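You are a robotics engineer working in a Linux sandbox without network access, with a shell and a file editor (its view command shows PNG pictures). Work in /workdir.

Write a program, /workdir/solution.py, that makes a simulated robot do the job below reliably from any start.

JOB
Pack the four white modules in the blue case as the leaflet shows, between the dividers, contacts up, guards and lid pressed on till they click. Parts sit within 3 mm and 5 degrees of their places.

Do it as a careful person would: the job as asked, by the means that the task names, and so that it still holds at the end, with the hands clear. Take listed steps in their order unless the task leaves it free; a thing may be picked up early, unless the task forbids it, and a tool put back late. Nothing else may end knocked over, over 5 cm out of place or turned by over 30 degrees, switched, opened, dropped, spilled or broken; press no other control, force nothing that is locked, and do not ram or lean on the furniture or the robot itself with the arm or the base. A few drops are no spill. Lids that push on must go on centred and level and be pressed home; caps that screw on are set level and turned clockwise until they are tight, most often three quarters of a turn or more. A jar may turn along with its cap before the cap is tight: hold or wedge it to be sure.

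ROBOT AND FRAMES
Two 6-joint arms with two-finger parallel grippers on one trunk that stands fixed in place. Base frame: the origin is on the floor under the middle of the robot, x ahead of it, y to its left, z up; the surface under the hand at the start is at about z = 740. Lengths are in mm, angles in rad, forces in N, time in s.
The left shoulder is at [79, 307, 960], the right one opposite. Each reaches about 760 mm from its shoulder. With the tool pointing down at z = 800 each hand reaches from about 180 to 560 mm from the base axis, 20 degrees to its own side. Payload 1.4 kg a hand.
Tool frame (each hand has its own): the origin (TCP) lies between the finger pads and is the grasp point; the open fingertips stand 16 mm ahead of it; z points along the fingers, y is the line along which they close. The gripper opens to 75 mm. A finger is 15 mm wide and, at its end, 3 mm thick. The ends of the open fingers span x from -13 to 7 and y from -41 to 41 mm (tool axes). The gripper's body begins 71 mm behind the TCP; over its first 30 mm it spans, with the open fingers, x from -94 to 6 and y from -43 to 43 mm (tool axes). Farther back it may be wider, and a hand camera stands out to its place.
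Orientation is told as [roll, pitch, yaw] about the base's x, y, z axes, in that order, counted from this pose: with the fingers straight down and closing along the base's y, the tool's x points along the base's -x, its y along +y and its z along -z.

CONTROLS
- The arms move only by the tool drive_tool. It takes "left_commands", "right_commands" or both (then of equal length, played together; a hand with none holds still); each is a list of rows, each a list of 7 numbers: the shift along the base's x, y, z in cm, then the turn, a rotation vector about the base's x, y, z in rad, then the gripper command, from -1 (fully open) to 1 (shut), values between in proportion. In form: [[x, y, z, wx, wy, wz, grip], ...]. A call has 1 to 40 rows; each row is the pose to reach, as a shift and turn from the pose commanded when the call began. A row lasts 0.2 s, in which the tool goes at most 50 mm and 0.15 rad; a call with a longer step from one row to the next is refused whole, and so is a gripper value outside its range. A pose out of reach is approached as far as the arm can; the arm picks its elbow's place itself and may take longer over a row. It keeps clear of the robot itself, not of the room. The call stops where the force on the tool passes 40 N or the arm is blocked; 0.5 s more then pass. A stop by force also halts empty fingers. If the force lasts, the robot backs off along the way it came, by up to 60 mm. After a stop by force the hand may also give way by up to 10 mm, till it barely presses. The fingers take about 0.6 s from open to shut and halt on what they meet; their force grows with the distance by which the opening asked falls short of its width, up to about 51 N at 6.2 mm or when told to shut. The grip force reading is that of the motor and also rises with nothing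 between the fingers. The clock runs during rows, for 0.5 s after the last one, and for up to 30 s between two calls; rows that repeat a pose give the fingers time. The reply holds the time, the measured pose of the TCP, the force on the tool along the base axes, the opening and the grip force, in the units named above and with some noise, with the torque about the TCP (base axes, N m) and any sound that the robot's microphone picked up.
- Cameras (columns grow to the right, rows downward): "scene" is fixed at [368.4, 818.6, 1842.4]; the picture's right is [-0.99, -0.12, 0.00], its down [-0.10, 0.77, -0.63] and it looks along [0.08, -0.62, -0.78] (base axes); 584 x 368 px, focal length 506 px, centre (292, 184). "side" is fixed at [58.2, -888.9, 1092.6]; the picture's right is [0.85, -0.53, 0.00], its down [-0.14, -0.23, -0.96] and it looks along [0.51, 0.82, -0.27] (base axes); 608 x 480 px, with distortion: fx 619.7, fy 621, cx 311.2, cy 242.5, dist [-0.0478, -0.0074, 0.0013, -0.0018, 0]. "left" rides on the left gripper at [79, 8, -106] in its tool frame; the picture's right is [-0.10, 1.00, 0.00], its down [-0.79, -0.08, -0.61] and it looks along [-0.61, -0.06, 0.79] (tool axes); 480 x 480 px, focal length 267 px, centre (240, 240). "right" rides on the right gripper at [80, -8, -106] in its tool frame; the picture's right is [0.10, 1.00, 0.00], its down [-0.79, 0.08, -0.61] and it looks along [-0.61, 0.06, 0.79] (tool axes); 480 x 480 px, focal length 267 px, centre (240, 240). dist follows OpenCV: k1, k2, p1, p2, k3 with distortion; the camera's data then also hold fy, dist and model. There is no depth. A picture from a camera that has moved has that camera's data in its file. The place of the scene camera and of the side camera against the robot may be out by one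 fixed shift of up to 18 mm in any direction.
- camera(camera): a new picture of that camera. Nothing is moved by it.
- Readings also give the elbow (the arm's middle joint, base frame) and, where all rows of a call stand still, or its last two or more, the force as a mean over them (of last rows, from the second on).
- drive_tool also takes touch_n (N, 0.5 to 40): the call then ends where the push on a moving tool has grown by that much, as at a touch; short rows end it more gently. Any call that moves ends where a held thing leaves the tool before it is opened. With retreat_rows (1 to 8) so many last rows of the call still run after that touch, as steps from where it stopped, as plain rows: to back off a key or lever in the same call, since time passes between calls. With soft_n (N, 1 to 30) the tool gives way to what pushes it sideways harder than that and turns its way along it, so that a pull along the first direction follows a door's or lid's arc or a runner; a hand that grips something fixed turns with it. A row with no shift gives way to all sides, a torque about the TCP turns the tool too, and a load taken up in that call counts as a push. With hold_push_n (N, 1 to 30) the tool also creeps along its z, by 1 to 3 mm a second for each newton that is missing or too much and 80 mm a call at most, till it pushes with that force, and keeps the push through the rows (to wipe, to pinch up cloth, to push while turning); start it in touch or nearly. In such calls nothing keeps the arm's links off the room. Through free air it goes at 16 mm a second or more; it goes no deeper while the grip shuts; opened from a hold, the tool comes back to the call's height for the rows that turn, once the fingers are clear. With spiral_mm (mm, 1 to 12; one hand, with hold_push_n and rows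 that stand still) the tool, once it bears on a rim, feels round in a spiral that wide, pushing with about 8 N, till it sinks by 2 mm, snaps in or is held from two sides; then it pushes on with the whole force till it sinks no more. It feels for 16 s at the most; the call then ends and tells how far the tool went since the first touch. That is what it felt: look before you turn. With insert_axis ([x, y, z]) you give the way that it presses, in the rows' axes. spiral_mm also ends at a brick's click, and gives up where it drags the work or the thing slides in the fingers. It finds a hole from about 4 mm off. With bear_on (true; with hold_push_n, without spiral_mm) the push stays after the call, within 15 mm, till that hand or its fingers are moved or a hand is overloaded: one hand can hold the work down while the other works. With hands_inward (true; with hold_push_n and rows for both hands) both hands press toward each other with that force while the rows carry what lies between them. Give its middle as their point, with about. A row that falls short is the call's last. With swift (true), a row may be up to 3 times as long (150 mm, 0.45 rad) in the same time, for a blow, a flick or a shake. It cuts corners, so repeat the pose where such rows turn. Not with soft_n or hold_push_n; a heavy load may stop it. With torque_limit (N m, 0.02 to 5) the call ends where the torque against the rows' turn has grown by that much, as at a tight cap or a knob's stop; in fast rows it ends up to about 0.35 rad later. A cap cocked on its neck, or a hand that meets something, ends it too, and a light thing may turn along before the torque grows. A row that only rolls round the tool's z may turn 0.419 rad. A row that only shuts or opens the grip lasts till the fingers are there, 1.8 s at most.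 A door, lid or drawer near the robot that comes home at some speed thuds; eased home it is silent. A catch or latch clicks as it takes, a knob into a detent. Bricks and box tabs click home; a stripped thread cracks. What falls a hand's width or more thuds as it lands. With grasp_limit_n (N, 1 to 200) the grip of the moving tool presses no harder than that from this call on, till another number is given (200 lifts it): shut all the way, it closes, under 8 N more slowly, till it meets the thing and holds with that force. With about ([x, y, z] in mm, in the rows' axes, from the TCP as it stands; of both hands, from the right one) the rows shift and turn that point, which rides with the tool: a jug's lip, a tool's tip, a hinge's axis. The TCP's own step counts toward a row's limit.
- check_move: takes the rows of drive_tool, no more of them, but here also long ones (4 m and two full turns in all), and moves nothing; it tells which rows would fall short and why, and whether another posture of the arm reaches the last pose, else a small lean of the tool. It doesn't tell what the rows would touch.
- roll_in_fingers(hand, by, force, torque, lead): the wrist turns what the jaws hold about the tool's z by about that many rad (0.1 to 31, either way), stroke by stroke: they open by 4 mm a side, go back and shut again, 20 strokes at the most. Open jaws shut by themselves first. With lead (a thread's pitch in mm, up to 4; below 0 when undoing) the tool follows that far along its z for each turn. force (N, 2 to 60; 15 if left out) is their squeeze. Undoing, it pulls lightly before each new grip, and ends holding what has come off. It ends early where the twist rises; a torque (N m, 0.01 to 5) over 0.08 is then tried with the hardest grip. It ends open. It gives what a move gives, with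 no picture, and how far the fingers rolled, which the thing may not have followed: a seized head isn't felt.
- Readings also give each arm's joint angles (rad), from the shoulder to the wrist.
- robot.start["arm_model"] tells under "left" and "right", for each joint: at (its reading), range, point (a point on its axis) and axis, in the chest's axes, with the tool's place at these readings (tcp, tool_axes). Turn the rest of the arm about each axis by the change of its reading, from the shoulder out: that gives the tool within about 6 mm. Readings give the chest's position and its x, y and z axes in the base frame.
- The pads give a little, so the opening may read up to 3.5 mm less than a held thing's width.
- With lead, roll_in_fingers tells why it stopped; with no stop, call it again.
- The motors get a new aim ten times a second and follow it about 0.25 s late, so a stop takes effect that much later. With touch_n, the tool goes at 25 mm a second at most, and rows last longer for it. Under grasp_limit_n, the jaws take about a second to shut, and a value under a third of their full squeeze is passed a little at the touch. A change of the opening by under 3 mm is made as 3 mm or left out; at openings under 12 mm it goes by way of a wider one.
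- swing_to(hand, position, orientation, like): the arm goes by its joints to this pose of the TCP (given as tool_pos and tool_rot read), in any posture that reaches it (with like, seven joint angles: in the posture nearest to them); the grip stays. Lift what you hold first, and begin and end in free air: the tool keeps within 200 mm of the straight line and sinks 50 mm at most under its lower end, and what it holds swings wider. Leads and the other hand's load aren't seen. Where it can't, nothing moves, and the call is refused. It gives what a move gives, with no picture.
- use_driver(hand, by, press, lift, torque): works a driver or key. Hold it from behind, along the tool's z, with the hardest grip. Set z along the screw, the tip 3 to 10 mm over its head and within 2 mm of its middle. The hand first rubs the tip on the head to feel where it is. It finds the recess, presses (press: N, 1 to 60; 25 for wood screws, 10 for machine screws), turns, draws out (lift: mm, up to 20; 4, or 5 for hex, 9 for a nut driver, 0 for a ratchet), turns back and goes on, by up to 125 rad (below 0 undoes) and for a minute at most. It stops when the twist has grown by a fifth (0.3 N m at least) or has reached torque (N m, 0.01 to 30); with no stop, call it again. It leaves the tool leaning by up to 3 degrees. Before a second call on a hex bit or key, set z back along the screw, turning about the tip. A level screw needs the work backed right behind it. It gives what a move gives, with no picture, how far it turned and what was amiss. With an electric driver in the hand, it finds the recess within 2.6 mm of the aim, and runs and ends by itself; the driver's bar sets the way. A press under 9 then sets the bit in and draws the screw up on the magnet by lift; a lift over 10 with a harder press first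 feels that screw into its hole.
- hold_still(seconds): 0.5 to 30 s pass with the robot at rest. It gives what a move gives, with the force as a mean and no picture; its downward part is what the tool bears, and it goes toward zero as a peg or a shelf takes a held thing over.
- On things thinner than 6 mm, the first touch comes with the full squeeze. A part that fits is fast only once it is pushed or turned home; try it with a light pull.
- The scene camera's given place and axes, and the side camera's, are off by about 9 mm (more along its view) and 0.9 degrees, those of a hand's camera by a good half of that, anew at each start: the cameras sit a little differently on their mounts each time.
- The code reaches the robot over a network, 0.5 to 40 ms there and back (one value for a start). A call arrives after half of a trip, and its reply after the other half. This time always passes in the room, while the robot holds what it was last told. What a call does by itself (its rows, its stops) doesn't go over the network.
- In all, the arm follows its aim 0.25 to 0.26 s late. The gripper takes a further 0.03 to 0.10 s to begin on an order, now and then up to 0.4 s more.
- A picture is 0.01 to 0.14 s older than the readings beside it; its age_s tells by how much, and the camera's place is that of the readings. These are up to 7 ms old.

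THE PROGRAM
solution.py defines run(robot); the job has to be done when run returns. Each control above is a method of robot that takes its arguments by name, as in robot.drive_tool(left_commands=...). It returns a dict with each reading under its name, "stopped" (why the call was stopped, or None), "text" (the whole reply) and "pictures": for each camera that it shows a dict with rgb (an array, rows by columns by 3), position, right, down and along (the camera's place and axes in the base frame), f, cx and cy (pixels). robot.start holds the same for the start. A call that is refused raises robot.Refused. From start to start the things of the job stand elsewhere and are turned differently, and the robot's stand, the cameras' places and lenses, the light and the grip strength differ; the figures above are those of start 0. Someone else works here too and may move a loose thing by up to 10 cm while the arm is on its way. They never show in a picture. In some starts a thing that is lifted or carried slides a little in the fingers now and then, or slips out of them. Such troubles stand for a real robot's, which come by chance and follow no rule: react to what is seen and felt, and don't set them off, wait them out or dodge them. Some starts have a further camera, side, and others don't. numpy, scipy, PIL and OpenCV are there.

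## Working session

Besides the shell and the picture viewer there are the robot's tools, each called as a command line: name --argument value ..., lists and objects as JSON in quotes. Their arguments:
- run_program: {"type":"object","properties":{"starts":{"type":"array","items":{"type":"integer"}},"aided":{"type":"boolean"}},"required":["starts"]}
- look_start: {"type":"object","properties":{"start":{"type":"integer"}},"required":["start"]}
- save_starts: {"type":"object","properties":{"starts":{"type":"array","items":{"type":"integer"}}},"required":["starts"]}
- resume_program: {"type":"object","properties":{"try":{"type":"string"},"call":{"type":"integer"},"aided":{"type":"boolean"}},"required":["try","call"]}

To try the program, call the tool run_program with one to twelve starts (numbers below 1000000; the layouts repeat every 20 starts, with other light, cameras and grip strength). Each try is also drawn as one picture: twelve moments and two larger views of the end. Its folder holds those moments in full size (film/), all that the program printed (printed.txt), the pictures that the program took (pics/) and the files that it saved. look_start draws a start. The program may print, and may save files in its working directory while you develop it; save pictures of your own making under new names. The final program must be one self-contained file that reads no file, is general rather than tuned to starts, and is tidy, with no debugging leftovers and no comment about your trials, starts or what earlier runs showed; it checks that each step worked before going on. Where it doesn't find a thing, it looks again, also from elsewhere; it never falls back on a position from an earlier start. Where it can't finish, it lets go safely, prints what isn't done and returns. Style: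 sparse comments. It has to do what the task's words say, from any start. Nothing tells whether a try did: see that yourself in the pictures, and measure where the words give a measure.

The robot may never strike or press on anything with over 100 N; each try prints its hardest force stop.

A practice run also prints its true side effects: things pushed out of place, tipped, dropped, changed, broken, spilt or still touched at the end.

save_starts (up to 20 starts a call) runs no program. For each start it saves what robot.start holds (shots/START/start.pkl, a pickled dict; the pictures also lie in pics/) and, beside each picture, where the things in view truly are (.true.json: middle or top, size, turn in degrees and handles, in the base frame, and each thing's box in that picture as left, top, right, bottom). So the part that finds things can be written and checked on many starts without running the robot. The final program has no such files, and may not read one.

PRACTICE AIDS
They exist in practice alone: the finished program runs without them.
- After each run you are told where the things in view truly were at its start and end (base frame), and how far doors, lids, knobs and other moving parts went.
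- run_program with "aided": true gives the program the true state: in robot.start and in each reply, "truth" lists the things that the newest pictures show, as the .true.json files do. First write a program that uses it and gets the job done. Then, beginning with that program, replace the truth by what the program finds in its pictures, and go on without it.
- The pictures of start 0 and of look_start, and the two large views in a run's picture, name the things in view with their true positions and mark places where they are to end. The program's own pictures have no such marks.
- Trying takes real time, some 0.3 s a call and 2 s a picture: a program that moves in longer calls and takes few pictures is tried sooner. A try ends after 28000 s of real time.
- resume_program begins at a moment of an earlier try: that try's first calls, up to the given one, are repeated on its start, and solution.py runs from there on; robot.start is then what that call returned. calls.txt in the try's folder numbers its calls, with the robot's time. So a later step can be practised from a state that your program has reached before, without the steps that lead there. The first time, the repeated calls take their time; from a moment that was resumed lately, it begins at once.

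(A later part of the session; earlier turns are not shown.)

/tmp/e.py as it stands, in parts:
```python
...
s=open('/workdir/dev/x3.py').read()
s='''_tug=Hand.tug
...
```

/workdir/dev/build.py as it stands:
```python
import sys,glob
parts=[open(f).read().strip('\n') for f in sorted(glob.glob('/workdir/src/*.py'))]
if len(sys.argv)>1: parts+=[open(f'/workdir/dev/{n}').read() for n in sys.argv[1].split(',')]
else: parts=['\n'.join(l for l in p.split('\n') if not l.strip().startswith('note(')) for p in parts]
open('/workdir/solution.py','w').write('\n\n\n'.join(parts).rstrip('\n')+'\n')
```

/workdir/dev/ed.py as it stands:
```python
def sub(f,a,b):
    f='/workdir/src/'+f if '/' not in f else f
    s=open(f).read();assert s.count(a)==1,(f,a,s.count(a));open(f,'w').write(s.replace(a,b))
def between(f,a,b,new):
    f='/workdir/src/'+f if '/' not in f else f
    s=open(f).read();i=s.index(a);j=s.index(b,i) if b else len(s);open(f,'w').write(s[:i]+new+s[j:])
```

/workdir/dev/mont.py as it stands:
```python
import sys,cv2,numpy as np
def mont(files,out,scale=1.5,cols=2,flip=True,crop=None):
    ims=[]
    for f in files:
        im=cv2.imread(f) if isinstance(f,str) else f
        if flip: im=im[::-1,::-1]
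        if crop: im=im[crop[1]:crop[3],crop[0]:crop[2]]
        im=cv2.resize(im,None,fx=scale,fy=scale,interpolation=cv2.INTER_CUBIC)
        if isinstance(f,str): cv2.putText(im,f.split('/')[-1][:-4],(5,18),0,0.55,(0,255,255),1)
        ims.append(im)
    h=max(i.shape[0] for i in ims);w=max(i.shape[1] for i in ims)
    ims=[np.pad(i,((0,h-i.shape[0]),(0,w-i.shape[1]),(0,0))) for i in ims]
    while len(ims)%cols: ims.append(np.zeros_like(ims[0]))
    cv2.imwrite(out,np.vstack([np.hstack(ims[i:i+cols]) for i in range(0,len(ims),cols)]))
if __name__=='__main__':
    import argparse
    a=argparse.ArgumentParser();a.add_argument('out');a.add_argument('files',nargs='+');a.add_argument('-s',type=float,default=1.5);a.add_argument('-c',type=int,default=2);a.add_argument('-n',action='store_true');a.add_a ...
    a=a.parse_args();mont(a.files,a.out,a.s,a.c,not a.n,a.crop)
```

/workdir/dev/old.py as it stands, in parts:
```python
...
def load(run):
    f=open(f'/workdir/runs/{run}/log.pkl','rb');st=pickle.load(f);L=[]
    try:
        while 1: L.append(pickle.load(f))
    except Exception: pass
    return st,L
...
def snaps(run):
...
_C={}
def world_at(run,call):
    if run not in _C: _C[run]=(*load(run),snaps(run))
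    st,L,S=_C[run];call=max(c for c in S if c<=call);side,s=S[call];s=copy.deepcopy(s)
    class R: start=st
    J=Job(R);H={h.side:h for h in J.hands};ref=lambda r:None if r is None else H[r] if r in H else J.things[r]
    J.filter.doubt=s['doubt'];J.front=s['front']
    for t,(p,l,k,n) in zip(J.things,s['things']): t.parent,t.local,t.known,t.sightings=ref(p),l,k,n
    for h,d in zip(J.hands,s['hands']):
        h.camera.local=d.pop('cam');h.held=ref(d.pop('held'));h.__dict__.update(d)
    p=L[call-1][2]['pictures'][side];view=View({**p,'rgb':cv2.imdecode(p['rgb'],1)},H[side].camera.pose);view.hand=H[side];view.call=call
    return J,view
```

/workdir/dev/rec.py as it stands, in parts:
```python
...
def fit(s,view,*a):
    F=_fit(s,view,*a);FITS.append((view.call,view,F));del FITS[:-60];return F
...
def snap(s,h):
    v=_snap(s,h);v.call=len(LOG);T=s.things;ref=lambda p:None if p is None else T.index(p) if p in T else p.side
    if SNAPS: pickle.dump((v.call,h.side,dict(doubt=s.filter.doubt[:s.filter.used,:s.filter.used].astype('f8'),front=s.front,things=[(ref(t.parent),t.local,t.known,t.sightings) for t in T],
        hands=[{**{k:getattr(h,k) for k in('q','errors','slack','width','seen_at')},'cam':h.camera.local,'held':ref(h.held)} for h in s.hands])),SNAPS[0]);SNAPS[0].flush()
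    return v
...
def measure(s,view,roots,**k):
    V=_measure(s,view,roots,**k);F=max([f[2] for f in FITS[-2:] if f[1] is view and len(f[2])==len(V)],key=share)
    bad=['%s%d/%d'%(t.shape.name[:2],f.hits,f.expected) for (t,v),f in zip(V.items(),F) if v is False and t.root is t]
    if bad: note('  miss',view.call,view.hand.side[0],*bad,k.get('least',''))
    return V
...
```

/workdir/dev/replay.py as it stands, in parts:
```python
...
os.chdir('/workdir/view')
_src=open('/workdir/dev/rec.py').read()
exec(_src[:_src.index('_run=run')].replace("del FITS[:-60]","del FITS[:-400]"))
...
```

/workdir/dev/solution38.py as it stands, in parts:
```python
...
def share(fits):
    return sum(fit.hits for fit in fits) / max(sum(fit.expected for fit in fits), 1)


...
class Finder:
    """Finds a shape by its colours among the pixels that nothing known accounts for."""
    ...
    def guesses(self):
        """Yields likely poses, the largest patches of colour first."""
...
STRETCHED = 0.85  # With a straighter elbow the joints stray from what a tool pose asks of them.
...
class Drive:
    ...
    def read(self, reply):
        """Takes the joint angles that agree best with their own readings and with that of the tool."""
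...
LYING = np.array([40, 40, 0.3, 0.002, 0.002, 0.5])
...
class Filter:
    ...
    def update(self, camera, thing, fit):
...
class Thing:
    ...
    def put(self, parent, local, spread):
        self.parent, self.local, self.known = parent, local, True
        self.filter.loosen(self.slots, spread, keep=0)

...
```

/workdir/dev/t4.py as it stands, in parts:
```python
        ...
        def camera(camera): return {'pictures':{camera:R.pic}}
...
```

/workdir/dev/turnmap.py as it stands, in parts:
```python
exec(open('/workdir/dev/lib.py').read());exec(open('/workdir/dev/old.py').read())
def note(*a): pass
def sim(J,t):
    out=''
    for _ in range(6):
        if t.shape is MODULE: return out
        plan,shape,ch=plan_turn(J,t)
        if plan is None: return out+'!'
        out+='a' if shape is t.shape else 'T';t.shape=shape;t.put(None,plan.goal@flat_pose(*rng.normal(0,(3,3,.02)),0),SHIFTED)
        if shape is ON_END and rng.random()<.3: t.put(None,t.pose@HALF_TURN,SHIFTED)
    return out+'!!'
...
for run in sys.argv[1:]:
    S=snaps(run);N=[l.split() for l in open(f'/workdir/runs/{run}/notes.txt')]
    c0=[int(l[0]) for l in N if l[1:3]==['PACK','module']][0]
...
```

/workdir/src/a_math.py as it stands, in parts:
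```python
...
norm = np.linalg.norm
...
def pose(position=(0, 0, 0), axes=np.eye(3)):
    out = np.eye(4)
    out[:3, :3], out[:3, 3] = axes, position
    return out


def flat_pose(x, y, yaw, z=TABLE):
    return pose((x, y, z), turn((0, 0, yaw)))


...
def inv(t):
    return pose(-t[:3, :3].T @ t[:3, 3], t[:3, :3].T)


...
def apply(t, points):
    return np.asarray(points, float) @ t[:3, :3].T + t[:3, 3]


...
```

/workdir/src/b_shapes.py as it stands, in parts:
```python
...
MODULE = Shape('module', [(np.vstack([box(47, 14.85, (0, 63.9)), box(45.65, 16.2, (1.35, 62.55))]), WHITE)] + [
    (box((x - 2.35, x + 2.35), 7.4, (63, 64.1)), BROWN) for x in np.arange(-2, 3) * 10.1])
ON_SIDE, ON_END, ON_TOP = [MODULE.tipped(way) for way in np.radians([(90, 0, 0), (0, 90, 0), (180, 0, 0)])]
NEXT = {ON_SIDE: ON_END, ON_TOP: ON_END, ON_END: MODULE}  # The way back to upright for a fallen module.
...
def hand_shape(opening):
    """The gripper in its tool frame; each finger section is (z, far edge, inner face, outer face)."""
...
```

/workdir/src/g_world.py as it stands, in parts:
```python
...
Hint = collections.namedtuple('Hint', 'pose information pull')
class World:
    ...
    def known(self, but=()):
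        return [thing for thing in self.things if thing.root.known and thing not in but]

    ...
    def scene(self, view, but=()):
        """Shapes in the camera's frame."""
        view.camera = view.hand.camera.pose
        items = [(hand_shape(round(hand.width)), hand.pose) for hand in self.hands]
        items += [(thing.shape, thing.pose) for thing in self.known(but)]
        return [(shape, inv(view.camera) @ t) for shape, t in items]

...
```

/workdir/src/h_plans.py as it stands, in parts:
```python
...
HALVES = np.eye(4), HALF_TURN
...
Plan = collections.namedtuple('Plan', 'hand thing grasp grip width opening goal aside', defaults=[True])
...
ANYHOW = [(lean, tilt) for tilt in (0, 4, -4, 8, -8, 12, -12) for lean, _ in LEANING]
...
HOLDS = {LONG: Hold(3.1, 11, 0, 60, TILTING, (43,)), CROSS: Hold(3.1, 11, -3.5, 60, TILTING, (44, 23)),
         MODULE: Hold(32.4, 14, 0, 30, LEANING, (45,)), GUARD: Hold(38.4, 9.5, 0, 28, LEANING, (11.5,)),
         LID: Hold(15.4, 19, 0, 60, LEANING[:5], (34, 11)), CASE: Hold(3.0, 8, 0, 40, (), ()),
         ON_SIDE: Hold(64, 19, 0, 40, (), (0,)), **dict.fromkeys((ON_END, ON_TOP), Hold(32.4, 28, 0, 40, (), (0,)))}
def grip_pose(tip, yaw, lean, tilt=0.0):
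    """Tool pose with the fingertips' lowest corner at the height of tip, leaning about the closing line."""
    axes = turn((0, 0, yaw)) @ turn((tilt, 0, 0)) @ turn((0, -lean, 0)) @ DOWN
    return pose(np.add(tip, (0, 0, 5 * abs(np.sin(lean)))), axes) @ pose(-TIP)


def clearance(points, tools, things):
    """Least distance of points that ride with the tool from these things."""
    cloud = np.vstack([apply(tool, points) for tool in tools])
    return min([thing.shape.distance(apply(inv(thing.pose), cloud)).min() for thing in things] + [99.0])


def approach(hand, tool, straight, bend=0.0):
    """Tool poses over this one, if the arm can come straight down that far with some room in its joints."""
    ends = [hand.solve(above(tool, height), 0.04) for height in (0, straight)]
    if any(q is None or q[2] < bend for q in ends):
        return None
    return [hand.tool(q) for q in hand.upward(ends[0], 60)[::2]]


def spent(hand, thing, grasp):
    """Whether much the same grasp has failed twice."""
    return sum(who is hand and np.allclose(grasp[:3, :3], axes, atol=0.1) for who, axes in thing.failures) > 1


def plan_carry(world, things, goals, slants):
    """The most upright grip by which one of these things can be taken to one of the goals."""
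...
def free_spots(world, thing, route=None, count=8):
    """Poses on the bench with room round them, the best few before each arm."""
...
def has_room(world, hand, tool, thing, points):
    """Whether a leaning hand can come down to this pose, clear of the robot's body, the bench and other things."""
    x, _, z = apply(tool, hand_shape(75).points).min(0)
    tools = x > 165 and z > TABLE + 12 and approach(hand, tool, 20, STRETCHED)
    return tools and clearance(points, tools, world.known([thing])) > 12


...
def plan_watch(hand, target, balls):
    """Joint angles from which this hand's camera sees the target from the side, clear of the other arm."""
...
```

```bash
cd /workdir && sed -i "s/        out+='a' if shape/        if len(out)>2 and os.environ.get('V'): print(out,t.pose[:2,3],round(np.degrees(yaw_of(t.pose))),[(round(np.degrees(np.arccos(-g[2,2]))),round(g[1,1]),h.side[0]) for h,g,c in turning_grips(J,t,t.pose)],plan.goal[:2,3],round(np.degrees(yaw_of(plan.goal))),len(free_spots(J,t,count=40)))\n&/" dev/turnmap.py && V=1 python3 dev/turnmap.py 036_start226 036_start227 036_start228 036_start229 036_start230 | cut -c1-200 & cd /workdir; sleep 1; V=1 python3 dev/turnmap.py 036_start221 036_start222 036_start223 036_start224 036_start225 | cut -c1-200; wait
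```

```text
aTa [ 363.2 -548.1] 51 [(40, -1, 'r'), (40, -1, 'r'), (30, 1, 'r'), (30, -1, 'r'), (30, 1, 'r'), (30, -1, 'r'), (20, 1, 'r'), (20, -1, 'r'), (20, 1, 'r'), (20, -1, 'r')] [ 359. -550.] 50 94
036_start221 4:aTT . . 5:aTaT 2:! . . 32:TaT 27s
Taa [ 498.3 -508.4] -115 [(30, -1, 'r'), (30, -1, 'r'), (20, -1, 'r'), (20, -1, 'r')] [ 499. -510.] 64 88
Taaa [ 499.3 -512.4] -117 [(30, -1, 'r'), (30, -1, 'r'), (20, 1, 'r'), (20, -1, 'r'), (20, 1, 'r'), (20, -1, 'r')] [ 499. -510.] 64 88
Taaaa [ 497.5 -510.9] -116 [(30, -1, 'r'), (30, -1, 'r'), (20, 1, 'r'), (20, -1, 'r'), (20, 1, 'r'), (20, -1, 'r')] [ 499. -510.] 64 88
036_start222 . . . 11:Taaaaa!! . . 11:TT 76:TaT 33s
aTa [ 478.9 -207. ] 101 [(40, 1, 'r'), (40, -1, 'r'), (40, 1, 'r'), (40, -1, 'r'), (30, 1, 'r'), (30, -1, 'r'), (30, 1, 'r'), (30, -1, 'r'), (60, -1, 'l'), (60, -1, 'l'), (20, 1, 'r'), (20, -1, 'r'), 
036_start223 32:aTaT 86:TaT . 50:TaT 53:TaT 35:TaT 68:TaT . 66s
Taa [ 354.2 -390.1] -107 [(40, 1, 'r'), (40, -1, 'r'), (40, 1, 'r'), (40, -1, 'r'), (30, 1, 'r'), (30, -1, 'r'), (30, 1, 'r'), (30, -1, 'r'), (50, 1, 'r'), (50, 1, 'r'), (60, 1, 'r'), (60, 1, 'r'), (2
036_start224 34:TT . . . 8:aTT 107:TaT . 19:TaaT 27s
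036_start225 24:TaT . 13:aTT 99:TaT . 16:aTT 8:aTT 54:TT 51s
aTa [ 359.7 -226.9] 105 [(40, 1, 'r'), (40, -1, 'l'), (40, -1, 'r'), (40, 1, 'r'), (40, -1, 'l'), (40, -1, 'r'), (30, 1, 'r'), (30, -1, 'r'), (30, 1, 'r'), (30, -1, 'r'), (50, -1, 'l'), (50, -1, 'l'),
aTa [ 359.4 -231.7] -77 [(30, 1, 'r'), (30, -1, 'r'), (30, 1, 'r'), (30, -1, 'r'), (20, 1, 'r'), (20, -1, 'r'), (20, 1, 'r'), (20, -1, 'r')] [ 360. -230.] 103 130
aTaa [ 357.2 -226.6] 101 [(40, 1, 'r'), (40, -1, 'l'), (40, 1, 'r'), (40, -1, 'l'), (30, 1, 'r'), (30, -1, 'r'), (30, 1, 'r'), (30, -1, 'r'), (50, -1, 'l'), (50, -1, 'l'), (20, 1, 'r'), (20, -1, 'r'),
036_start226 15:aTT 11:aTaT 18:TT 97:aTT 63:TT . . 14:aTaaT 54s
Taa [ 437.3 -246.1] 98 [(40, 1, 'r'), (40, -1, 'r'), (40, 1, 'r'), (40, -1, 'r'), (30, 1, 'r'), (30, -1, 'r'), (30, 1, 'r'), (30, -1, 'r'), (20, 1, 'r'), (20, -1, 'r'), (20, 1, 'r'), (20, -1, 'r')] [3
036_start227 . 27:aTT 78:aTT . 3:! 96:TT 29:TaaT . 44s
Taa [ 489.4 -531. ] -119 [(30, -1, 'r'), (30, -1, 'r'), (20, -1, 'r'), (20, -1, 'r')] [ 487. -530.] 62 96
Taaa [ 484.1 -533.5] 62 [(30, -1, 'r'), (30, -1, 'r'), (20, 1, 'r'), (20, -1, 'r'), (20, 1, 'r'), (20, -1, 'r')] [ 487. -530.] 62 96
Taaaa [ 482.2 -535.6] 61 [(30, -1, 'r'), (30, -1, 'r'), (20, 1, 'r'), (20, -1, 'r'), (20, 1, 'r'), (20, -1, 'r')] [ 487. -530.] 62 96
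036_start228 . . . . 28:TaT . . 13:Taaaaa!! 38s
aTa [ 366.3 -275. ] 96 [(40, 1, 'r'), (40, -1, 'r'), (40, 1, 'r'), (40, -1, 'r'), (30, 1, 'r'), (30, -1, 'r'), (30, 1, 'r'), (30, -1, 'r'), (50, -1, 'l'), (50, -1, 'l'), (20, 1, 'r'), (20, -1, 'r'), (
036_start229 . 28:aTT 63:TaT . . . 1:aTaT 3:aTT 46s
aTa [ 302.2 -390.9] 68 [(30, 1, 'r'), (30, -1, 'r'), (30, 1, 'r'), (30, -1, 'r'), (20, 1, 'r'), (20, -1, 'r'), (20, 1, 'r'), (20, -1, 'r')] [ 301. -390.] 70 126
aTaa [ 296.1 -392.9] 71 [(30, 1, 'r'), (30, -1, 'r'), (30, 1, 'r'), (30, -1, 'r'), (20, 1, 'r'), (20, -1, 'r'), (20, 1, 'r'), (20, -1, 'r')] [ 301. -390.] 70 126
aTaaa [ 304.7 -395.2] 68 [(30, 1, 'r'), (30, -1, 'r'), (30, 1, 'r'), (30, -1, 'r'), (20, 1, 'r'), (20, -1, 'r'), (20, 1, 'r'), (20, -1, 'r')] [ 301. -390.] 70 126
aTa [ 297.4 -470.9] 56 [(40, -1, 'r'), (40, -1, 'r'), (30, 1, 'r'), (30, -1, 'r'), (30, 1, 'r'), (30, -1, 'r'), (20, 1, 'r'), (20, -1, 'r'), (20, 1, 'r'), (20, -1, 'r')] [ 361. -510.] 55 126
aaT [ 361.  -590.1] 135 [(40, -1, 'r'), (40, -1, 'r'), (30, -1, 'r'), (30, -1, 'r'), (50, -1, 'r'), (50, -1, 'r'), (60, -1, 'r'), (60, -1, 'r'), (20, -1, 'r'), (20, -1, 'r')] [ 361. -590.] 46 126
036_start230 . 3:aTaaaa!! . . 12:aTaT 72:TT 26:aaTT . 58s
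```

```bash
cd /workdir && cat > /tmp/e7.py <<'E'
exec(open('/workdir/dev/ed.py').read())
between('h_plans.py',"def has_room(","def plan_watch(",'''def has_room(world, hand, tool, thing, points):
    """Whether a leaning hand can come down to this pose, clear of the robot's body and of other things."""
    tools = apply(tool, points)[:, 0].min() > 165 and approach(hand, tool, 20, STRETCHED)
    return tools and clearance(points, tools, world.known([thing])) > 12


def turning_grips(world, thing, start):
    """Grips across an upper edge of a fallen module, each with the change of frame that its quarter turn makes."""
    shape, points = thing.shape, hand_shape(75).points
    for lean, half, yaw, hand in itertools.product(np.radians((40, 48, 32, 56)), HALVES, (0, np.pi), world.hands):
        change = NEXT[shape].stance @ half @ inv(shape.stance)
        tip = (change[2, 0] * (shape.half[0] - 26), 0, shape.height - HOLDS[shape].depth)
        grasp = grip_pose(tip, yaw, -change[2, 0] * lean * np.cos(yaw))
        lowest = min(apply(tool, points)[:, 2].min() for tool in (grasp, change @ grasp))
        if lowest > 11 and not spent(hand, thing, grasp) and has_room(world, hand, start @ grasp, thing, points):
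            yield hand, grasp, change


def plan_turn(world, thing):
    """A plan, the shape that it leaves and the change of frame: a quarter turn, or else a move to a handier spot."""
    spots = [spot @ flat_pose(0, 0, yaw, 0)
             for yaw in np.radians((90, 45, 135, 0)) for spot in free_spots(world, thing, count=40)]
    for hand, grasp, change in turning_grips(world, thing, thing.pose):
        laden = np.vstack([hand_shape(75).points, apply(inv(grasp), thing.shape.points)])
        for spot in spots:
            if has_room(world, hand, spot @ change @ grasp, thing, laden):
                return Plan(hand, thing, grasp, grasp, HOLDS[thing.shape].width, 75, spot), NEXT[thing.shape], change
    handy = [spot for spot in spots[::3] if len(list(turning_grips(world, thing, spot))) > 1]
    return plan_carry(world, [thing], handy, ANYHOW), thing.shape, np.eye(4)


''')
E
python3 /tmp/e7.py; V=1 python3 dev/turnmap.py 036_start226 036_start227 036_start228 036_start229 036_start230 036_start231| cut -c1-150 & cd /workdir; sleep 1; V=1 python3 dev/turnmap.py 036_start221 036_start222 036_start223 036_start224 036_start225 | cut -c1-150; wait
```

```text
aTa [ 363.2 -548.1] 51 [(40, -1, 'r'), (40, -1, 'r')] [ 359. -550.] 50 94
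036_start221 4:aTT . . 5:aTaT 2:! . . 32:TaT 19s
036_start222 . . . 11:TaT . . 10:TaT 53:TaT 10s
aTa [ 481.4 -210.8] 102 [(40, 1, 'r'), (40, -1, 'r'), (40, 1, 'r'), (40, -1, 'r'), (48, -1, 'r'), (48, -1, 'r'), (56, -1, 'l'), (56, -1, 'l')] [ 479. 
aTa [ 485.2 -206.8] 103 [(40, 1, 'r'), (40, -1, 'r'), (40, 1, 'r'), (40, -1, 'r'), (48, -1, 'r'), (48, -1, 'r'), (56, -1, 'l'), (56, -1, 'l')] [ 479. 
aTa [298.9 410.9] -66 [(40, 1, 'l'), (40, 1, 'l'), (48, 1, 'l'), (48, 1, 'l'), (56, 1, 'l'), (56, 1, 'l')] [ 299. -230.] -74 130
036_start223 37:aTaT 75:aTaT . 68:TT 62:aTT 38:TT 68:aTaT . 39s
036_start224 29:TT . . . 13:aTT 91:TaT . 21:TT 7s
036_start225 25:TaT . 10:TaT 104:TaT . 15:aTT 11:aTT 48:aTT 39s
aTa [ 359.7 -226.9] 105 [(40, 1, 'r'), (40, -1, 'l'), (40, -1, 'r'), (40, 1, 'r'), (40, -1, 'l'), (40, -1, 'r'), (48, -1, 'l'), (48, -1, 'l')] [480. 2
aTa [ 359.4 -231.7] -77 [] [ 360. -230.] 103 130
aTaa [ 357.2 -226.6] 101 [(40, 1, 'r'), (40, -1, 'l'), (40, 1, 'r'), (40, -1, 'l'), (48, -1, 'l'), (48, -1, 'l')] [480. 230.] 81 130
036_start226 15:aTT 11:aTaT 18:TT 97:aTT 63:TT . . 14:aTaaT 34s
aTa [ 356.8 -249.8] 100 [(40, 1, 'r'), (40, -1, 'l'), (40, -1, 'r'), (40, 1, 'r'), (40, -1, 'l'), (40, -1, 'r'), (48, -1, 'l'), (48, -1, 'l')] [320. 1
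aTa [ 436.2 -247.9] 98 [(40, 1, 'r'), (40, -1, 'r'), (40, 1, 'r'), (40, -1, 'r'), (48, -1, 'r'), (48, -1, 'r')] [320. 170.] 63 106
036_start227 . 27:aTT 78:aTaT . 4:TT 100:aTaT 30:TaT . 30s
036_start228 . . . . 37:TaT . . 13:TaT 8s
036_start229 . 31:aTT 63:TaT . . . . 4:aTT 17s
Taa [ 299.5 -427.3] -115 [(40, 1, 'r'), (40, 1, 'r'), (48, 1, 'r'), (48, 1, 'r'), (56, 1, 'r'), (56, 1, 'r')] [321. 190.] 67 126
036_start230 . 8:TaaT . . 9:aTT 74:TaT 23:aTT . 19s
036_start231 70:aTT 27:aTT 7:aTT . . 51:aTT 51:TaT . 24s
```

```bash
cd /workdir && python3 dev/build.py rec.py,tip.py
```

```text
(no output)
```

run_program --starts '[237,233,240,235,238,243]' --aided true

```text
start 237: the program ran to its end; ended at 540 s after 205 calls; force stops 0; side effects: none; picture: runs/040_start237/film.png
truly, at the start (base frame, mm): transit case middle [505.0, -142.0, 764.0], turned -100.0 degrees; long divider middle [545.0, 130.0, 771.0], turned -90.0 degrees; long divider middle [590.0, 130.0, 771.0], turned -90.0 degrees; cross divider middle [500.0, 130.0, 771.0], turned -90.0 degrees; white module middle [321.0, -250.0, 772.0], turned 15.0 degrees; white module middle [381.0, -363.0, 772.0], turned -33.0 degrees; white module middle [386.0, -470.0, 772.0], turned -1.0 degrees; white module middle [442.0, -578.0, 772.0], turned 6.0 degrees; contact guard middle [327.0, -89.0, 746.0], turned 33.0 degrees; contact guard middle [351.0, 21.0, 746.0], turned 0.0 degrees; contact guard middle [338.0, 174.0, 746.0], turned 2.0 degrees; contact guard middle [371.0, 256.0, 746.0], turned -173.0 degrees; case lid middle [616.0, -412.0, 773.0], turned -99.0 degrees
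truly, at the end (base frame, mm): transit case middle [505.0, -142.0, 764.0], turned -100.0 degrees; long divider middle [545.0, 130.0, 771.0], turned -90.0 degrees; long divider middle [590.0, 130.0, 771.0], turned -90.0 degrees; cross divider middle [500.0, 130.0, 771.0], turned -90.0 degrees; white module middle [322.0, 358.0, 793.0], turned -79.0 degrees; white module middle [381.0, -363.0, 772.0], turned -33.0 degrees; white module middle [386.0, -470.0, 772.0], turned -1.0 degrees; white module middle [442.0, -578.0, 772.0], turned 6.0 degrees; contact guard middle [327.0, -89.0, 746.0], turned 33.0 degrees; contact guard middle [351.0, 21.0, 746.0], turned 0.0 degrees; contact guard middle [338.0, 174.0, 746.0], turned 2.0 degrees; contact guard middle [296.0, 299.0, 746.0], turned -178.0 degrees; case lid middle [616.0, -412.0, 773.0], turned -99.0 degrees
FAILED a module cannot be found

start 233: the program ran to its end; ended at 1043 s after 500 calls; force stops 0; side effects: none; picture: runs/040_start233/film.png
truly, at the start (base frame, mm): transit case middle [545.0, -39.0, 764.0], turned -107.0 degrees; long divider middle [545.0, 230.0, 771.0], turned -90.0 degrees; long divider middle [590.0, 230.0, 771.0], turned -90.0 degrees; cross divider middle [500.0, 230.0, 771.0], turned -90.0 degrees; white module middle [406.0, -229.0, 772.0], turned -5.0 degrees; white module middle [401.0, -294.0, 772.0], turned -12.0 degrees; white module middle [393.0, -376.0, 772.0], turned 0.0 degrees; white module middle [393.0, -459.0, 772.0], turned 23.0 degrees; contact guard middle [403.0, 29.0, 746.0], turned 17.0 degrees; contact guard middle [313.0, 92.0, 746.0], turned 12.0 degrees; contact guard middle [416.0, 144.0, 746.0], turned 0.0 degrees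; contact guard middle [501.0, 343.0, 746.0], turned -105.0 degrees; case lid middle [587.0, -329.0, 773.0], turned -92.0 degrees
truly, at the end (base frame, mm): transit case middle [545.0, -39.0, 764.0], turned -107.0 degrees; long divider middle [545.0, 230.0, 771.0], turned -90.0 degrees; long divider middle [590.0, 230.0, 771.0], turned -90.0 degrees; cross divider middle [500.0, 230.0, 771.0], turned -90.0 degrees; white module middle [330.0, -190.0, 772.0], turned 112.0 degrees; white module middle [372.0, -608.0, 772.0], turned -135.0 degrees; white module middle [438.0, -325.0, 772.0], turned 85.0 degrees; white module middle [393.0, -459.0, 772.0], turned 23.0 degrees; contact guard middle [403.0, 29.0, 746.0], turned 17.0 degrees; contact guard middle [313.0, 92.0, 746.0], turned 12.0 degrees; contact guard middle [416.0, 144.0, 746.0], turned 0.0 degrees; contact guard middle [501.0, 343.0, 746.0], turned -105.0 degrees; case lid middle [587.0, -329.0, 773.0], turned -92.0 degrees
0 calls 137 [ 323. -190.  740.]
1 calls 169 [ 367. -610.  740.]
2 calls 106 [ 430. -326.  740.]

start 240: the program ran to its end; ended at 297 s after 157 calls; force stops 0; side effects: none; picture: runs/040_start240/film.png
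truly, at the start (base frame, mm): transit case middle [572.0, -127.0, 764.0], turned -23.0 degrees; long divider middle [595.0, 180.0, 771.0], turned -90.0 degrees; long divider middle [640.0, 180.0, 771.0], turned -90.0 degrees; cross divider middle [550.0, 180.0, 771.0], turned -90.0 degrees; white module middle [418.0, -283.0, 772.0], turned 10.0 degrees; white module middle [461.0, -351.0, 772.0], turned -2.0 degrees; white module middle [453.0, -411.0, 772.0], turned -12.0 degrees; white module middle [453.0, -525.0, 772.0], turned 14.0 degrees; contact guard middle [510.0, 27.0, 746.0], turned 35.0 degrees; contact guard middle [407.0, 44.0, 746.0], turned 127.0 degrees; contact guard middle [370.0, 199.0, 746.0], turned -29.0 degrees; contact guard middle [401.0, 320.0, 746.0], turned 12.0 degrees; case lid middle [612.0, -422.0, 773.0], turned -97.0 degrees
truly, at the end (base frame, mm): transit case middle [572.0, -127.0, 764.0], turned -23.0 degrees; long divider middle [595.0, 180.0, 771.0], turned -90.0 degrees; long divider middle [640.0, 180.0, 771.0], turned -90.0 degrees; cross divider middle [550.0, 180.0, 771.0], turned -90.0 degrees; white module middle [466.0, 233.0, 772.0], turned 81.0 degrees; white module middle [461.0, -351.0, 772.0], turned -2.0 degrees; white module middle [453.0, -411.0, 772.0], turned -12.0 degrees; white module middle [453.0, -525.0, 772.0], turned 14.0 degrees; contact guard middle [510.0, 27.0, 746.0], turned 35.0 degrees; contact guard middle [407.0, 44.0, 746.0], turned 127.0 degrees; contact guard middle [370.0, 199.0, 746.0], turned -29.0 degrees; contact guard middle [401.0, 320.0, 746.0], turned 12.0 degrees; case lid middle [612.0, -422.0, 773.0], turned -97.0 degrees
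FAILED the right arm did not get to its aim
^^^^^^^^^^^^^^^^^^^^^^^^^^^^^^^^^^^^^^^
  File "solution.py", line 555, in call
    raise Mishap(f'the {self.side} arm did not get to its aim')
<run_path>.Mishap: the right arm did not get to its aim

start 235: the program ran to its end; ended at 755 s after 363 calls; force stops 0; side effects: none; picture: runs/040_start235/film.png
truly, at the start (base frame, mm): transit case middle [462.0, -311.0, 764.0], turned -75.0 degrees; long divider middle [495.0, -20.0, 771.0], turned -90.0 degrees; long divider middle [540.0, -20.0, 771.0], turned -90.0 degrees; cross divider middle [450.0, -20.0, 771.0], turned -90.0 degrees; white module middle [284.0, -401.0, 772.0], turned 31.0 degrees; white module middle [268.0, -521.0, 772.0], turned -7.0 degrees; white module middle [388.0, -617.0, 772.0], turned 7.0 degrees; white module middle [363.0, -688.0, 772.0], turned 172.0 degrees; contact guard middle [307.0, -201.0, 746.0], turned 8.0 degrees; contact guard middle [334.0, -81.0, 746.0], turned -30.0 degrees; contact guard middle [342.0, 3.0, 746.0], turned -22.0 degrees; contact guard middle [440.0, 122.0, 746.0], turned -141.0 degrees; case lid middle [559.0, -594.0, 773.0], turned -89.0 degrees
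truly, at the end (base frame, mm): transit case middle [462.0, -311.0, 764.0], turned -75.0 degrees; long divider middle [495.0, -20.0, 771.0], turned -90.0 degrees; long divider middle [540.0, -20.0, 771.0], turned -90.0 degrees; cross divider middle [450.0, -20.0, 771.0], turned -90.0 degrees; white module middle [271.0, -309.0, 772.0], turned -94.0 degrees; white module middle [369.0, 262.0, 772.0], turned -142.0 degrees; white module middle [396.0, -628.0, 772.0], turned 8.0 degrees; white module middle [363.0, -688.0, 772.0], turned 172.0 degrees; contact guard middle [307.0, -201.0, 746.0], turned 8.0 degrees; contact guard middle [334.0, -81.0, 746.0], turned -30.0 degrees; contact guard middle [342.0, 3.0, 746.0], turned -22.0 degrees; contact guard middle [440.0, 122.0, 746.0], turned -141.0 degrees; case lid middle [559.0, -594.0, 773.0], turned -89.0 degrees
0 calls 123 [ 277. -306.  740.]
1 calls 144 [356. 270. 740.]
FAILED the right arm did not get to its aim

start 238: the program ran to its end; ended at 721 s after 340 calls; force stops 0; side effects: none; picture: runs/040_start238/film.png
truly, at the start (base frame, mm): transit case middle [581.0, -82.0, 764.0], turned -161.0 degrees; long divider middle [595.0, 180.0, 771.0], turned -90.0 degrees; long divider middle [640.0, 180.0, 771.0], turned -90.0 degrees; cross divider middle [550.0, 180.0, 771.0], turned -90.0 degrees; white module middle [387.0, -217.0, 772.0], turned -2.0 degrees; white module middle [385.0, -335.0, 772.0], turned -35.0 degrees; white module middle [433.0, -415.0, 772.0], turned -7.0 degrees; white module middle [393.0, -494.0, 772.0], turned -24.0 degrees; contact guard middle [399.0, -44.0, 746.0], turned -34.0 degrees; contact guard middle [381.0, 33.0, 746.0],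 turned 26.0 degrees; contact guard middle [387.0, 149.0, 746.0], turned -4.0 degrees; contact guard middle [462.0, 285.0, 746.0], turned 168.0 degrees; case lid middle [624.0, -341.0, 773.0], turned -97.0 degrees
truly, at the end (base frame, mm): transit case middle [581.0, -82.0, 764.0], turned -161.0 degrees; long divider middle [595.0, 180.0, 771.0], turned -90.0 degrees; long divider middle [640.0, 180.0, 771.0], turned -90.0 degrees; cross divider middle [550.0, 180.0, 771.0], turned -90.0 degrees; white module middle [376.0, -643.0, 772.0], turned -137.0 degrees; white module middle [359.0, -258.0, 772.0], turned -83.0 degrees; white module middle [388.0, -397.0, 756.0], turned -115.0 degrees; white module middle [393.0, -494.0, 772.0], turned -24.0 degrees; contact guard middle [399.0, -44.0, 746.0], turned -34.0 degrees; contact guard middle [381.0, 33.0, 746.0], turned 26.0 degrees; contact guard middle [308.0, 279.0, 746.0], turned 130.0 degrees; contact guard middle [462.0, 285.0, 746.0], turned 168.0 degrees; case lid middle [624.0, -341.0, 773.0], turned -97.0 degrees
0 calls 101 [ 355. -649.  740.]
1 calls 143 [ 349. -265.  740.]
2 calls 8 [ 360. -399.  740.]

start 243: the program ran to its end; ended at 1581 s after 811 calls; force stops 0; side effects: none; picture: runs/040_start243/film.png
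truly, at the start (base frame, mm): transit case middle [505.0, -176.0, 764.0], turned 91.0 degrees; long divider middle [545.0, 130.0, 771.0], turned -90.0 degrees; long divider middle [590.0, 130.0, 771.0], turned -90.0 degrees; cross divider middle [500.0, 130.0, 771.0], turned -90.0 degrees; white module middle [368.0, -222.0, 772.0], turned 9.0 degrees; white module middle [336.0, -285.0, 772.0], turned -2.0 degrees; white module middle [368.0, -369.0, 772.0], turned 14.0 degrees; white module middle [352.0, -542.0, 772.0], turned 8.0 degrees; contact guard middle [380.0, 12.0, 746.0], turned 135.0 degrees; contact guard middle [351.0, 114.0, 746.0], turned 8.0 degrees; contact guard middle [435.0, 167.0, 746.0], turned 160.0 degrees; contact guard middle [508.0, 287.0, 746.0], turned 35.0 degrees; case lid middle [573.0, -468.0, 773.0], turned -106.0 degrees
truly, at the end (base frame, mm): transit case middle [505.0, -176.0, 764.0], turned 91.0 degrees; long divider middle [545.0, 130.0, 771.0], turned -90.0 degrees; long divider middle [590.0, 130.0, 771.0], turned -90.0 degrees; cross divider middle [500.0, 130.0, 771.0], turned -90.0 degrees; white module middle [296.0, -156.0, 772.0], turned -59.0 degrees; white module middle [343.0, -696.0, 756.0], turned 36.0 degrees; white module middle [368.0, -369.0, 772.0], turned 14.0 degrees; white module middle [352.0, -542.0, 772.0], turned 8.0 degrees; contact guard middle [380.0, 12.0, 746.0], turned 135.0 degrees; contact guard middle [351.0, 114.0, 746.0], turned 8.0 degrees; contact guard middle [435.0, 167.0, 746.0], turned 160.0 degrees; contact guard middle [508.0, 287.0, 746.0], turned 35.0 degrees; case lid middle [573.0, -468.0, 773.0], turned -106.0 degrees
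0 calls 193 [ 295. -148.  740.]
FAILED a fallen module cannot be stood up
```

```bash
cd /workdir; for s in 237 233 240 235 238 243; do echo == $s; grep -v "pick error" runs/040_start$s/notes.txt | cut -c1-150 | awk '/miss/{printf "[%s %s] ", $3, $5; next} {print}' | head -36; done
```

```text
== 237
47 TIPPED [ 342. -690.] -1.77
[49 mo68/149] [51 mo37/74] [65 mo50/160] 65 contacts 64.10 0.7738567 0.7678967 0.35
67 TURN 0 0 right [ 339.63 -686.75] [ 302. -230.] [ 0.  0. -1.]
94 TURN 0 2 left [ 297.22 -231.55] [322. 370.] [-0.64  0.   -0.77]
114 STOPPED stopped in row 40 (left hand): the held thing left the tool; the commanded pose is now the measured one
114 TEXT heard: thud
114 MISHAP the left arm did not get to its aim
114 DROPPED module [327.07 360.28 864.55]
118 contacts 64.10 1.0125569 0.99379885 0.62
118 FLIP
120 contacts 0 1.0400965 0.9975381 0.72
120 TURN 1 2 left [425.5 274.1] [322. 350.] [-0.64  0.   -0.77]
[141 mo44/110] [141 mo30/108] [157 gu18/31] [157 mo39/103] [157 mo45/86] [157 mo34/104] [159 mo63/168] [159 mo57/154] [159 mo51/125] [161 mo44/61] [167 mo55/105] [171 mo47/103] [173 mo45/95] [173 mo44/86] [175 mo68/120] [175 mo48/104] [177 mo36/100] [187 mo53/117] [189 mo34/93] [189 mo56/99] [189 mo60/90] [193 mo48/85] [203 mo52/98] 203 MISHAP a module cannot be found
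203 FAILED a module cannot be found
205 real 607.37 cpu 170.62
== 233
51 TIPPED [ 327. -150.] 0.24
71 TURN 0 0 right [ 322.59 -134.52] [ 327. -170.] [ 0.  0. -1.]
95 contacts 0 0.8792185 0.7563062 0.29
95 FLIP
97 TURN 0 2 left [ 324.13 -171.91] [347. 290.] [ 0.64  0.   -0.77]
125 contacts 0 1.339184 0.92740995 0.50
127 TURN 2 2 left [346.32 292.51] [347. 270.] [ 0.  0. -1.]
155 TURN 2 3 left [344.3  271.26] [ 327. -190.] [-0.64  0.   -0.77]
184 contacts 64.10 0.7477497 0.74279344 0.90
206 TIPPED [ 287. -590.] -2.42
212 contacts 64.10 0.7545154 0.7434407 0.90
228 contacts 64.10 0.7242119 0.7154568 0.92
240 contacts 64.10 0.9111615 0.74580204 0.30
240 TURN 0 0 right [ 270.32 -569.48] [ 327. -610.] [ 0.  0. -1.]
265 contacts 64.10 0.8626083 0.78677225 0.41
267 TURN 0 0 right [ 326.64 -607.2 ] [ 407. -610.] [ 0.  0. -1.]
293 contacts 64.10 0.82543504 0.73274916 0.46
293 TURN 0 2 right [ 405.26 -606.95] [ 387. -610.] [-0.64  0.   -0.77]
321 contacts 0 1.2145067 0.96264076 0.47
321 TURN 2 2 right [ 385.53 -606.6 ] [ 327. -590.] [ 0.  0. -1.]
350 TURN 2 3 right [ 327.12 -588.08] [ 367. -610.] [-0.64  0.   -0.77]
375 contacts 64.10 0.7365136 0.7169651 0.83
392 TIPPED [ 367. -330.] -1.78
[394 mo74/153] 394 contacts 64.10 0.7609469 0.7553221 0.90
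[396 mo45/157] 400 contacts 64.10 0.7488045 0.72608733 0.83
[410 mo73/114] 410 contacts 64.10 0.75775015 0.7550214 0.31
410 contacts 64.10 0.744275 0.71809113 0.93
412 TURN 0 2 right [ 341.53 -324.23] [ 287. -390.] [-0.64  0.   -0.77]
444 contacts 64.10 0.756525 0.7468965 0.91
444 TURN 2 2 right [ 296.69 -385.72] [ 367. -330.] [ 0.  0. -1.]
469 contacts 0 1.3195757 0.9298206 0.26
469 contacts 64.10 0.7672186 0.7517251 0.90
471 contacts 64.10 1.0506982 0.7823877 0.41
471 TURN 2 3 right [ 362.67 -330.42] [ 427. -330.] [-0.64  0.   -0.77]
496 contacts 64.10 0.76043576 0.74407345 0.78
498 contacts 64.10 0.77141225 0.765777 0.71
== 240
[22 mo45/80] 44 TIPPED [ 365. -270.] 0.36
[46 mo45/114] [50 mo42/117] [60 mo32/75] 64 TURN 0 2 right [ 361.15 -255.52] [ 365. -270.] [ 0.53  0.   -0.85]
94 TURN 2 2 right [ 364.67 -274.41] [ 365. -250.] [ 0.  0. -1.]
118 TURN 2 3 right [ 364.16 -252.16] [465. 230.] [-0.64  0.   -0.77]
146 TEXT left hand out of reach, approached as far as the arm can: row 4 (row 4: the arm would meet the other arm; short by 10.0 mm and 0.035 rad)
146 MISHAP the left arm did not get to its aim
148 TEXT right hand out of reach, approached as far as the arm can: row 2 (row 2: the arm would meet the other arm; short by 5.0 mm and 0.0 rad)
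148 MISHAP the right arm did not get to its aim
149 TEXT right hand out of reach, approached as far as the arm can: row 1 (row 1: the arm would meet the other arm; short by 29.0 mm and 0.052 rad)
149 MISHAP the right arm did not get to its aim
150 TEXT right hand out of reach, approached as far as the arm can: row 1 (row 1: the arm would meet the other arm; short by 29.0 mm and 0.052 rad)
150 MISHAP the right arm did not get to its aim
151 TEXT right hand out of reach, approached as far as the arm can: row 1 (row 1: the arm would meet the other arm; short by 29.0 mm and 0.052 rad)
151 MISHAP the right arm did not get to its aim
152 TEXT right hand out of reach, approached as far as the arm can: row 1 (row 1: the arm would meet the other arm; short by 29.0 mm and 0.052 rad)
152 MISHAP the right arm did not get to its aim
153 TEXT right hand out of reach, approached as far as the arm can: row 1 (row 1: the arm would meet the other arm; short by 29.0 mm and 0.052 rad)
153 MISHAP the right arm did not get to its aim
154 TEXT right hand out of reach, approached as far as the arm can: row 1 (row 1: the arm would meet the other arm; short by 29.0 mm and 0.052 rad)
154 MISHAP the right arm did not get to its aim
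155 TEXT right hand out of reach, approached as far as the arm can: row 1 (row 1: the arm would meet the other arm; short by 29.0 mm and 0.052 rad)
155 MISHAP the right arm did not get to its aim
156 TEXT right hand out of reach, approached as far as the arm can: row 1 (row 1: the arm would meet the other arm; short by 29.0 mm and 0.052 rad)
156 MISHAP the right arm did not get to its aim
156 FAILED the right arm did not get to its aim
157 TEXT right hand out of reach, approached as far as the arm can: row 1 (row 1: the arm would meet the other arm; short by 29.0 mm and 0.052 rad)
157 ^^
  File "solution.py", line 1946, in _run
    for h in J.hands: J.let_go(h)
                      ~~~~~~~~^^^
  File "solution.py", line 1848, in let_go
    hand.travel(hand.home)
    ~~~~~~~~~~~^^^^^^^^^^^
  File "solution.py", line 860, in travel
    self.make_room(path)
    ~~~~~~~~~~~~~~^^^^^^
== 235
[22 mo47/98] [24 mo48/95] 54 TIPPED [ 280. -390.] -0.32
[56 mo68/106] [58 mo47/75] [72 mo55/119] 72 contacts 64.10 1.0774444 1.0062749 0.45
72 FLIP
74 contacts 64.10 0.82624996 0.8073538 0.28
74 TURN 0 0 right [ 285.18 -379.88] [ 260. -310.] [ 0.  0. -1.]
99 TURN 0 2 left [ 255.71 -310.35] [360. 290.] [-0.64  0.   -0.77]
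[102 mo33/164] 104 MISHAP the module is not where it was
106 TURN 0 2 right [ 263.71 -364.44] [260. 150.] [-0.64  0.   -0.77]
150 TURN 2 3 left [263.44 147.18] [ 280. -310.] [-0.64  0.   -0.77]
175 contacts 64.10 0.77302814 0.77106667 0.86
193 TIPPED [ 280. -490.] -0.59
[195 mo36/112] [199 mo48/70] 199 contacts 64.10 0.7775959 0.76466066 0.87
[211 mo38/108] 215 contacts 64.10 0.7705046 0.7573047 0.93
227 contacts 64.10 0.71629435 0.71033436 0.88
227 TURN 0 0 right [ 278.3  -494.94] [ 260. -510.] [ 0.  0. -1.]
257 contacts 64.10 0.7910471 0.78445005 0.86
269 TURN 0 2 right [ 258.68 -507.38] [260. 150.] [-0.64  0.   -0.77]
[284 mo58/97] 298 contacts 64.10 0.79215646 0.77295715 0.86
310 TURN 2 3 left [255.85 149.64] [360. 270.] [-0.64  0.   -0.77]
335 contacts 64.10 0.7965668 0.7877951 0.80
351 TEXT right hand out of reach, approached as far as the arm can: row 3 (row 3: the arm would meet the robot's body; short by 3.0 mm and 0.0 rad)
351 FAILED the right arm did not get to its aim
363 real 737.99 cpu 97.96
== 238
50 TIPPED [ 376. -190.] 0.36
70 TURN 0 2 right [ 383.87 -207.52] [ 376. -190.] [ 0.53  0.   -0.85]
92 contacts 0 1.282893 0.92775476 0.44
94 TURN 2 2 right [ 377.06 -192.67] [ 356. -210.] [ 0.  0. -1.]
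123 TURN 2 3 right [ 352.81 -210.26] [ 356. -650.] [-0.64  0.   -0.77]
149 contacts 64.10 0.8140545 0.7969684 0.76
151 contacts 64.10 0.76120174 0.7461932 0.83
170 TIPPED [ 356. -270.] 0.45
[176 mo40/158] 178 contacts 64.10 0.76549006 0.75211465 0.83
190 TURN 0 2 right [ 358.85 -275.65] [ 356. -290.] [ 0.53  0.   -0.85]
218 contacts 0 1.30306 0.9128328 0.64
218 TURN 2 2 right [ 353.   -294.93] [ 356. -270.] [ 0.  0. -1.]
244 TURN 2 3 right [ 352.81 -271.79] [356. 290.] [-0.64  0.   -0.77]
258 STOPPED stopped in row 34 (right hand): the held thing left the tool; the commanded pose is now the measured one
258 MISHAP the right arm did not get to its aim
259 DROPPED module [402.73 186.53 877.6 ]
[263 gu5/70] [265 mo70/146] [271 mo36/82] 275 contacts 64.10 0.79251885 0.7833234 0.76
277 contacts 64.10 0.7626461 0.7540267 0.83
[279 mo54/114] [279 mo40/82] 281 TURN 2 3 left [411.52 154.75] [ 356. -270.] [-0.64  0.   -0.77]
311 contacts 64.10 0.80253947 0.8001759 0.83
330 TIPPED [ 396. -410.] -2.03
[332 mo59/109] 334 contacts 64.10 0.7761545 0.7668345 0.83
336 contacts 64.10 0.78330016 0.7704167 0.83
340 real 720.25 cpu 119.46
== 243
[24 mo49/91] [26 mo55/72] 50 TIPPED [ 299. -170.] 1.21
[52 mo57/94] [54 mo51/95] 84 TURN 0 2 right [ 287.84 -163.79] [ 399. -690.] [-0.64  0.   -0.77]
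114 TURN 2 2 right [ 396.14 -686.33] [ 319. -150.] [ 0.    0.07 -1.  ]
143 TURN 2 3 right [ 318.59 -150.21] [359. 290.] [-0.64  0.   -0.77]
172 contacts 64.10 1.0064515 0.99449307 0.78
172 FLIP
174 TURN 1 2 left [358.83 286.26] [339. 310.] [ 0.64  0.   -0.77]
195 contacts 0 1.2711052 0.94371206 0.27
197 contacts 64.10 1.0379064 0.7993249 0.44
197 TURN 2 3 left [339.3  308.18] [ 299. -150.] [-0.64  0.   -0.77]
227 contacts 64.10 0.78118646 0.77919775 0.92
243 contacts 64.10 0.7760326 0.7662097 0.92
262 TIPPED [ 479. -670.] -2.17
264 contacts 64.10 1.0054173 0.99749 0.72
264 FLIP
266 TURN 1 1 right [ 456.23 -651.63] [ 339. -690.] [-0.41 -0.06 -0.91]
[268 mo56/134] [270 mo29/96] 270 MISHAP the module is not where it was
[272 mo98/132] [278 mo54/71] 278 contacts 64.10 0.76355 0.76338375 0.92
[288 mo108/146] 288 contacts 0 0.80598056 0.80520594 0.55
288 FLIP
290 TURN 0 0 right [ 469.21 -660.57] [ 339. -690.] [ 0.28  0.13 -0.95]
315 contacts 0 1.0352645 0.96235037 0.57
317 TURN 0 0 right [ 338.18 -691.79] [ 339. -690.] [ 0.  0. -1.]
343 contacts 64.10 0.8777766 0.7897259 0.57
345 TURN 0 0 right [ 337.41 -690.82] [ 359. -690.] [ 0.  0. -1.]
370 contacts 64.10 0.88099223 0.78490037 0.58
372 TURN 0 0 right [ 357.71 -688.29] [ 359. -690.] [ 0.  0. -1.]
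399 contacts 64.10 0.88228977 0.79866666 0.58
401 TURN 0 0 right [ 356.62 -685.91] [ 359. -690.] [ 0.  0. -1.]
427 contacts 64.10 0.84693676 0.8320752 0.59
429 TURN 0 0 right [ 358.09 -687.9 ] [ 359. -690.] [ 0.  0. -1.]
454 contacts 64.10 0.8131139 0.80775756 0.59
456 TURN 0 0 right [ 358.59 -688.48] [ 359. -690.] [ 0.  0. -1.]
481 contacts 64.10 0.8507333 0.77868164 0.58
483 TURN 0 0 right [ 357.97 -687.09] [ 359. -690.] [ 0.  0. -1.]
508 contacts 0 1.0577195 1.0108712 0.58
```

```bash
cd /workdir && cat > /tmp/e8.py <<'E'
exec(open('/workdir/dev/ed.py').read())
sub('/workdir/dev/rec.py',"things=[(ref(t.parent),t.local,t.known,t.sightings) for t in T],","things=[(ref(t.parent),t.local,t.known,t.sightings) for t in T],shapes=[[*NEXT,t.shape].index(t.shape) for t in T],")
sub('/workdir/dev/old.py',"    for h,d in zip(J.hands,s['hands']):\n        h.camera.local","    for t,k in zip(J.things,s.get('shapes',[])): t.shape=[*NEXT,t.shape][k]\n    for h,d in zip(J.hands,s['hands']):\n        h.camera.local")
E
python3 /tmp/e8.py; cat > dev/stance.py <<'E'
exec(open('/workdir/dev/lib.py').read());exec(open('/workdir/dev/old.py').read())
def note(*a): pass
for run in sys.argv[1:]:
    S=snaps(run);st,L=load(run);N=[l.split() for l in open(f'/workdir/runs/{run}/notes.txt')]
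    tips=[int(l[0]) for l in N if l[1]=='TIPPED']
    for c0 in tips:
        for c in [c for c in sorted(S) if c>c0][:11]:
            J,view=world_at(run,c);lost=[t for t in J.things if t.shape is MODULE and not t.known]
            if not lost: break
            t=lost[0];known=[k.pose[:2,3] for k in J.things if k.shape is MODULE and k.known]
            tr=[x for x in L[c-1][2].get('truth',[]) if 'module' in x['name'] and all(norm(np.array(x['middle'][:2])-k)>30 for k in known)]
            out=[]
            for nm,shape in (('up',MODULE),('side',ON_SIDE),('end',ON_END)):
                J,view=world_at(run,c);J.measure(view,[k for k in J.known() if k.parent is None]);t=[t for t in J.things if t.shape is MODULE and not t.known][0];t.shape=shape;best=None
                for g in Finder(view,shape,J.scene(view)).guesses():
                    t.put(None,g,LYING);cam=view.hand.camera
                    J.filter.update(cam,t,Hint(inv(cam.pose)@g,np.diag([0.04,0.04,0,0,0,400]),np.zeros(6)))
                    f=max((J.fit(view,[t],w)[0] for w in (1,4)),key=lambda f:share([f]));t.known=False
                    if f.expected>=20 and (best is None or share([f])>share([best])): best=f
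                out.append('%s %.2f/%d'%(nm,share([best]),best.expected) if best else nm+' -')
            if any(o[-1]!='-' for o in out): print(run[-3:],c,[round(x['middle'][2]) for x in tr],' | '.join(out),flush=True)
    _C.clear()
E
python3 dev/stance.py 040_start233 040_start235 040_start237 039_start240 > /tmp/a.txt & python3 dev/stance.py 040_start238 040_start240 040_start243 039_start237 > /tmp/b.txt; wait; cat /tmp/a.txt /tmp/b.txt
```

```text
Traceback (most recent call last):
  File "/workdir/dev/stance.py", line 11, in <module>
    tr=[x for x in L[c-1][2].get('truth',[]) if 'module' in x['name'] and all(norm(np.array(x['middle'][:2])-k)>30 for k in known)]
                                                                          ~~~^^^^^^^^^^^^^^^^^^^^^^^^^^^^^^^^^^^^^^^^^^^^^^^^^^^^^
  File "/workdir/dev/stance.py", line 11, in <genexpr>
    tr=[x for x in L[c-1][2].get('truth',[]) if 'module' in x['name'] and all(norm(np.array(x['middle'][:2])-k)>30 for k in known)]
                                                                                            ~^^^^^^^^^^
KeyError: 'middle'
Traceback (most recent call last):
  File "/workdir/dev/stance.py", line 11, in <module>
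    tr=[x for x in L[c-1][2].get('truth',[]) if 'module' in x['name'] and all(norm(np.array(x['middle'][:2])-k)>30 for k in known)]
                                                                          ~~~^^^^^^^^^^^^^^^^^^^^^^^^^^^^^^^^^^^^^^^^^^^^^^^^^^^^^
  File "/workdir/dev/stance.py", line 11, in <genexpr>
    tr=[x for x in L[c-1][2].get('truth',[]) if 'module' in x['name'] and all(norm(np.array(x['middle'][:2])-k)>30 for k in known)]
                                                                                            ~^^^^^^^^^^
KeyError: 'middle'
```

```bash
cd /workdir && python3 - <<'E'
exec(open('/workdir/dev/lib.py').read());exec(open('/workdir/dev/old.py').read())
st,L=load('040_start240');print([x for x in L[45][2]['truth'] if 'module' in str(x)][:1])
E
sed -i "s/x\['middle'\]/x['middle_mm']/g" dev/stance.py
```

```text
[{'name': 'white module', 'centre': [373.0, -249.0, 756.0], 'size': [94.0, 32.0, 64.0], 'yaw': 19.0, 'tilt': 90, 'foot_top_z': [740.0, 772.0]}]
```

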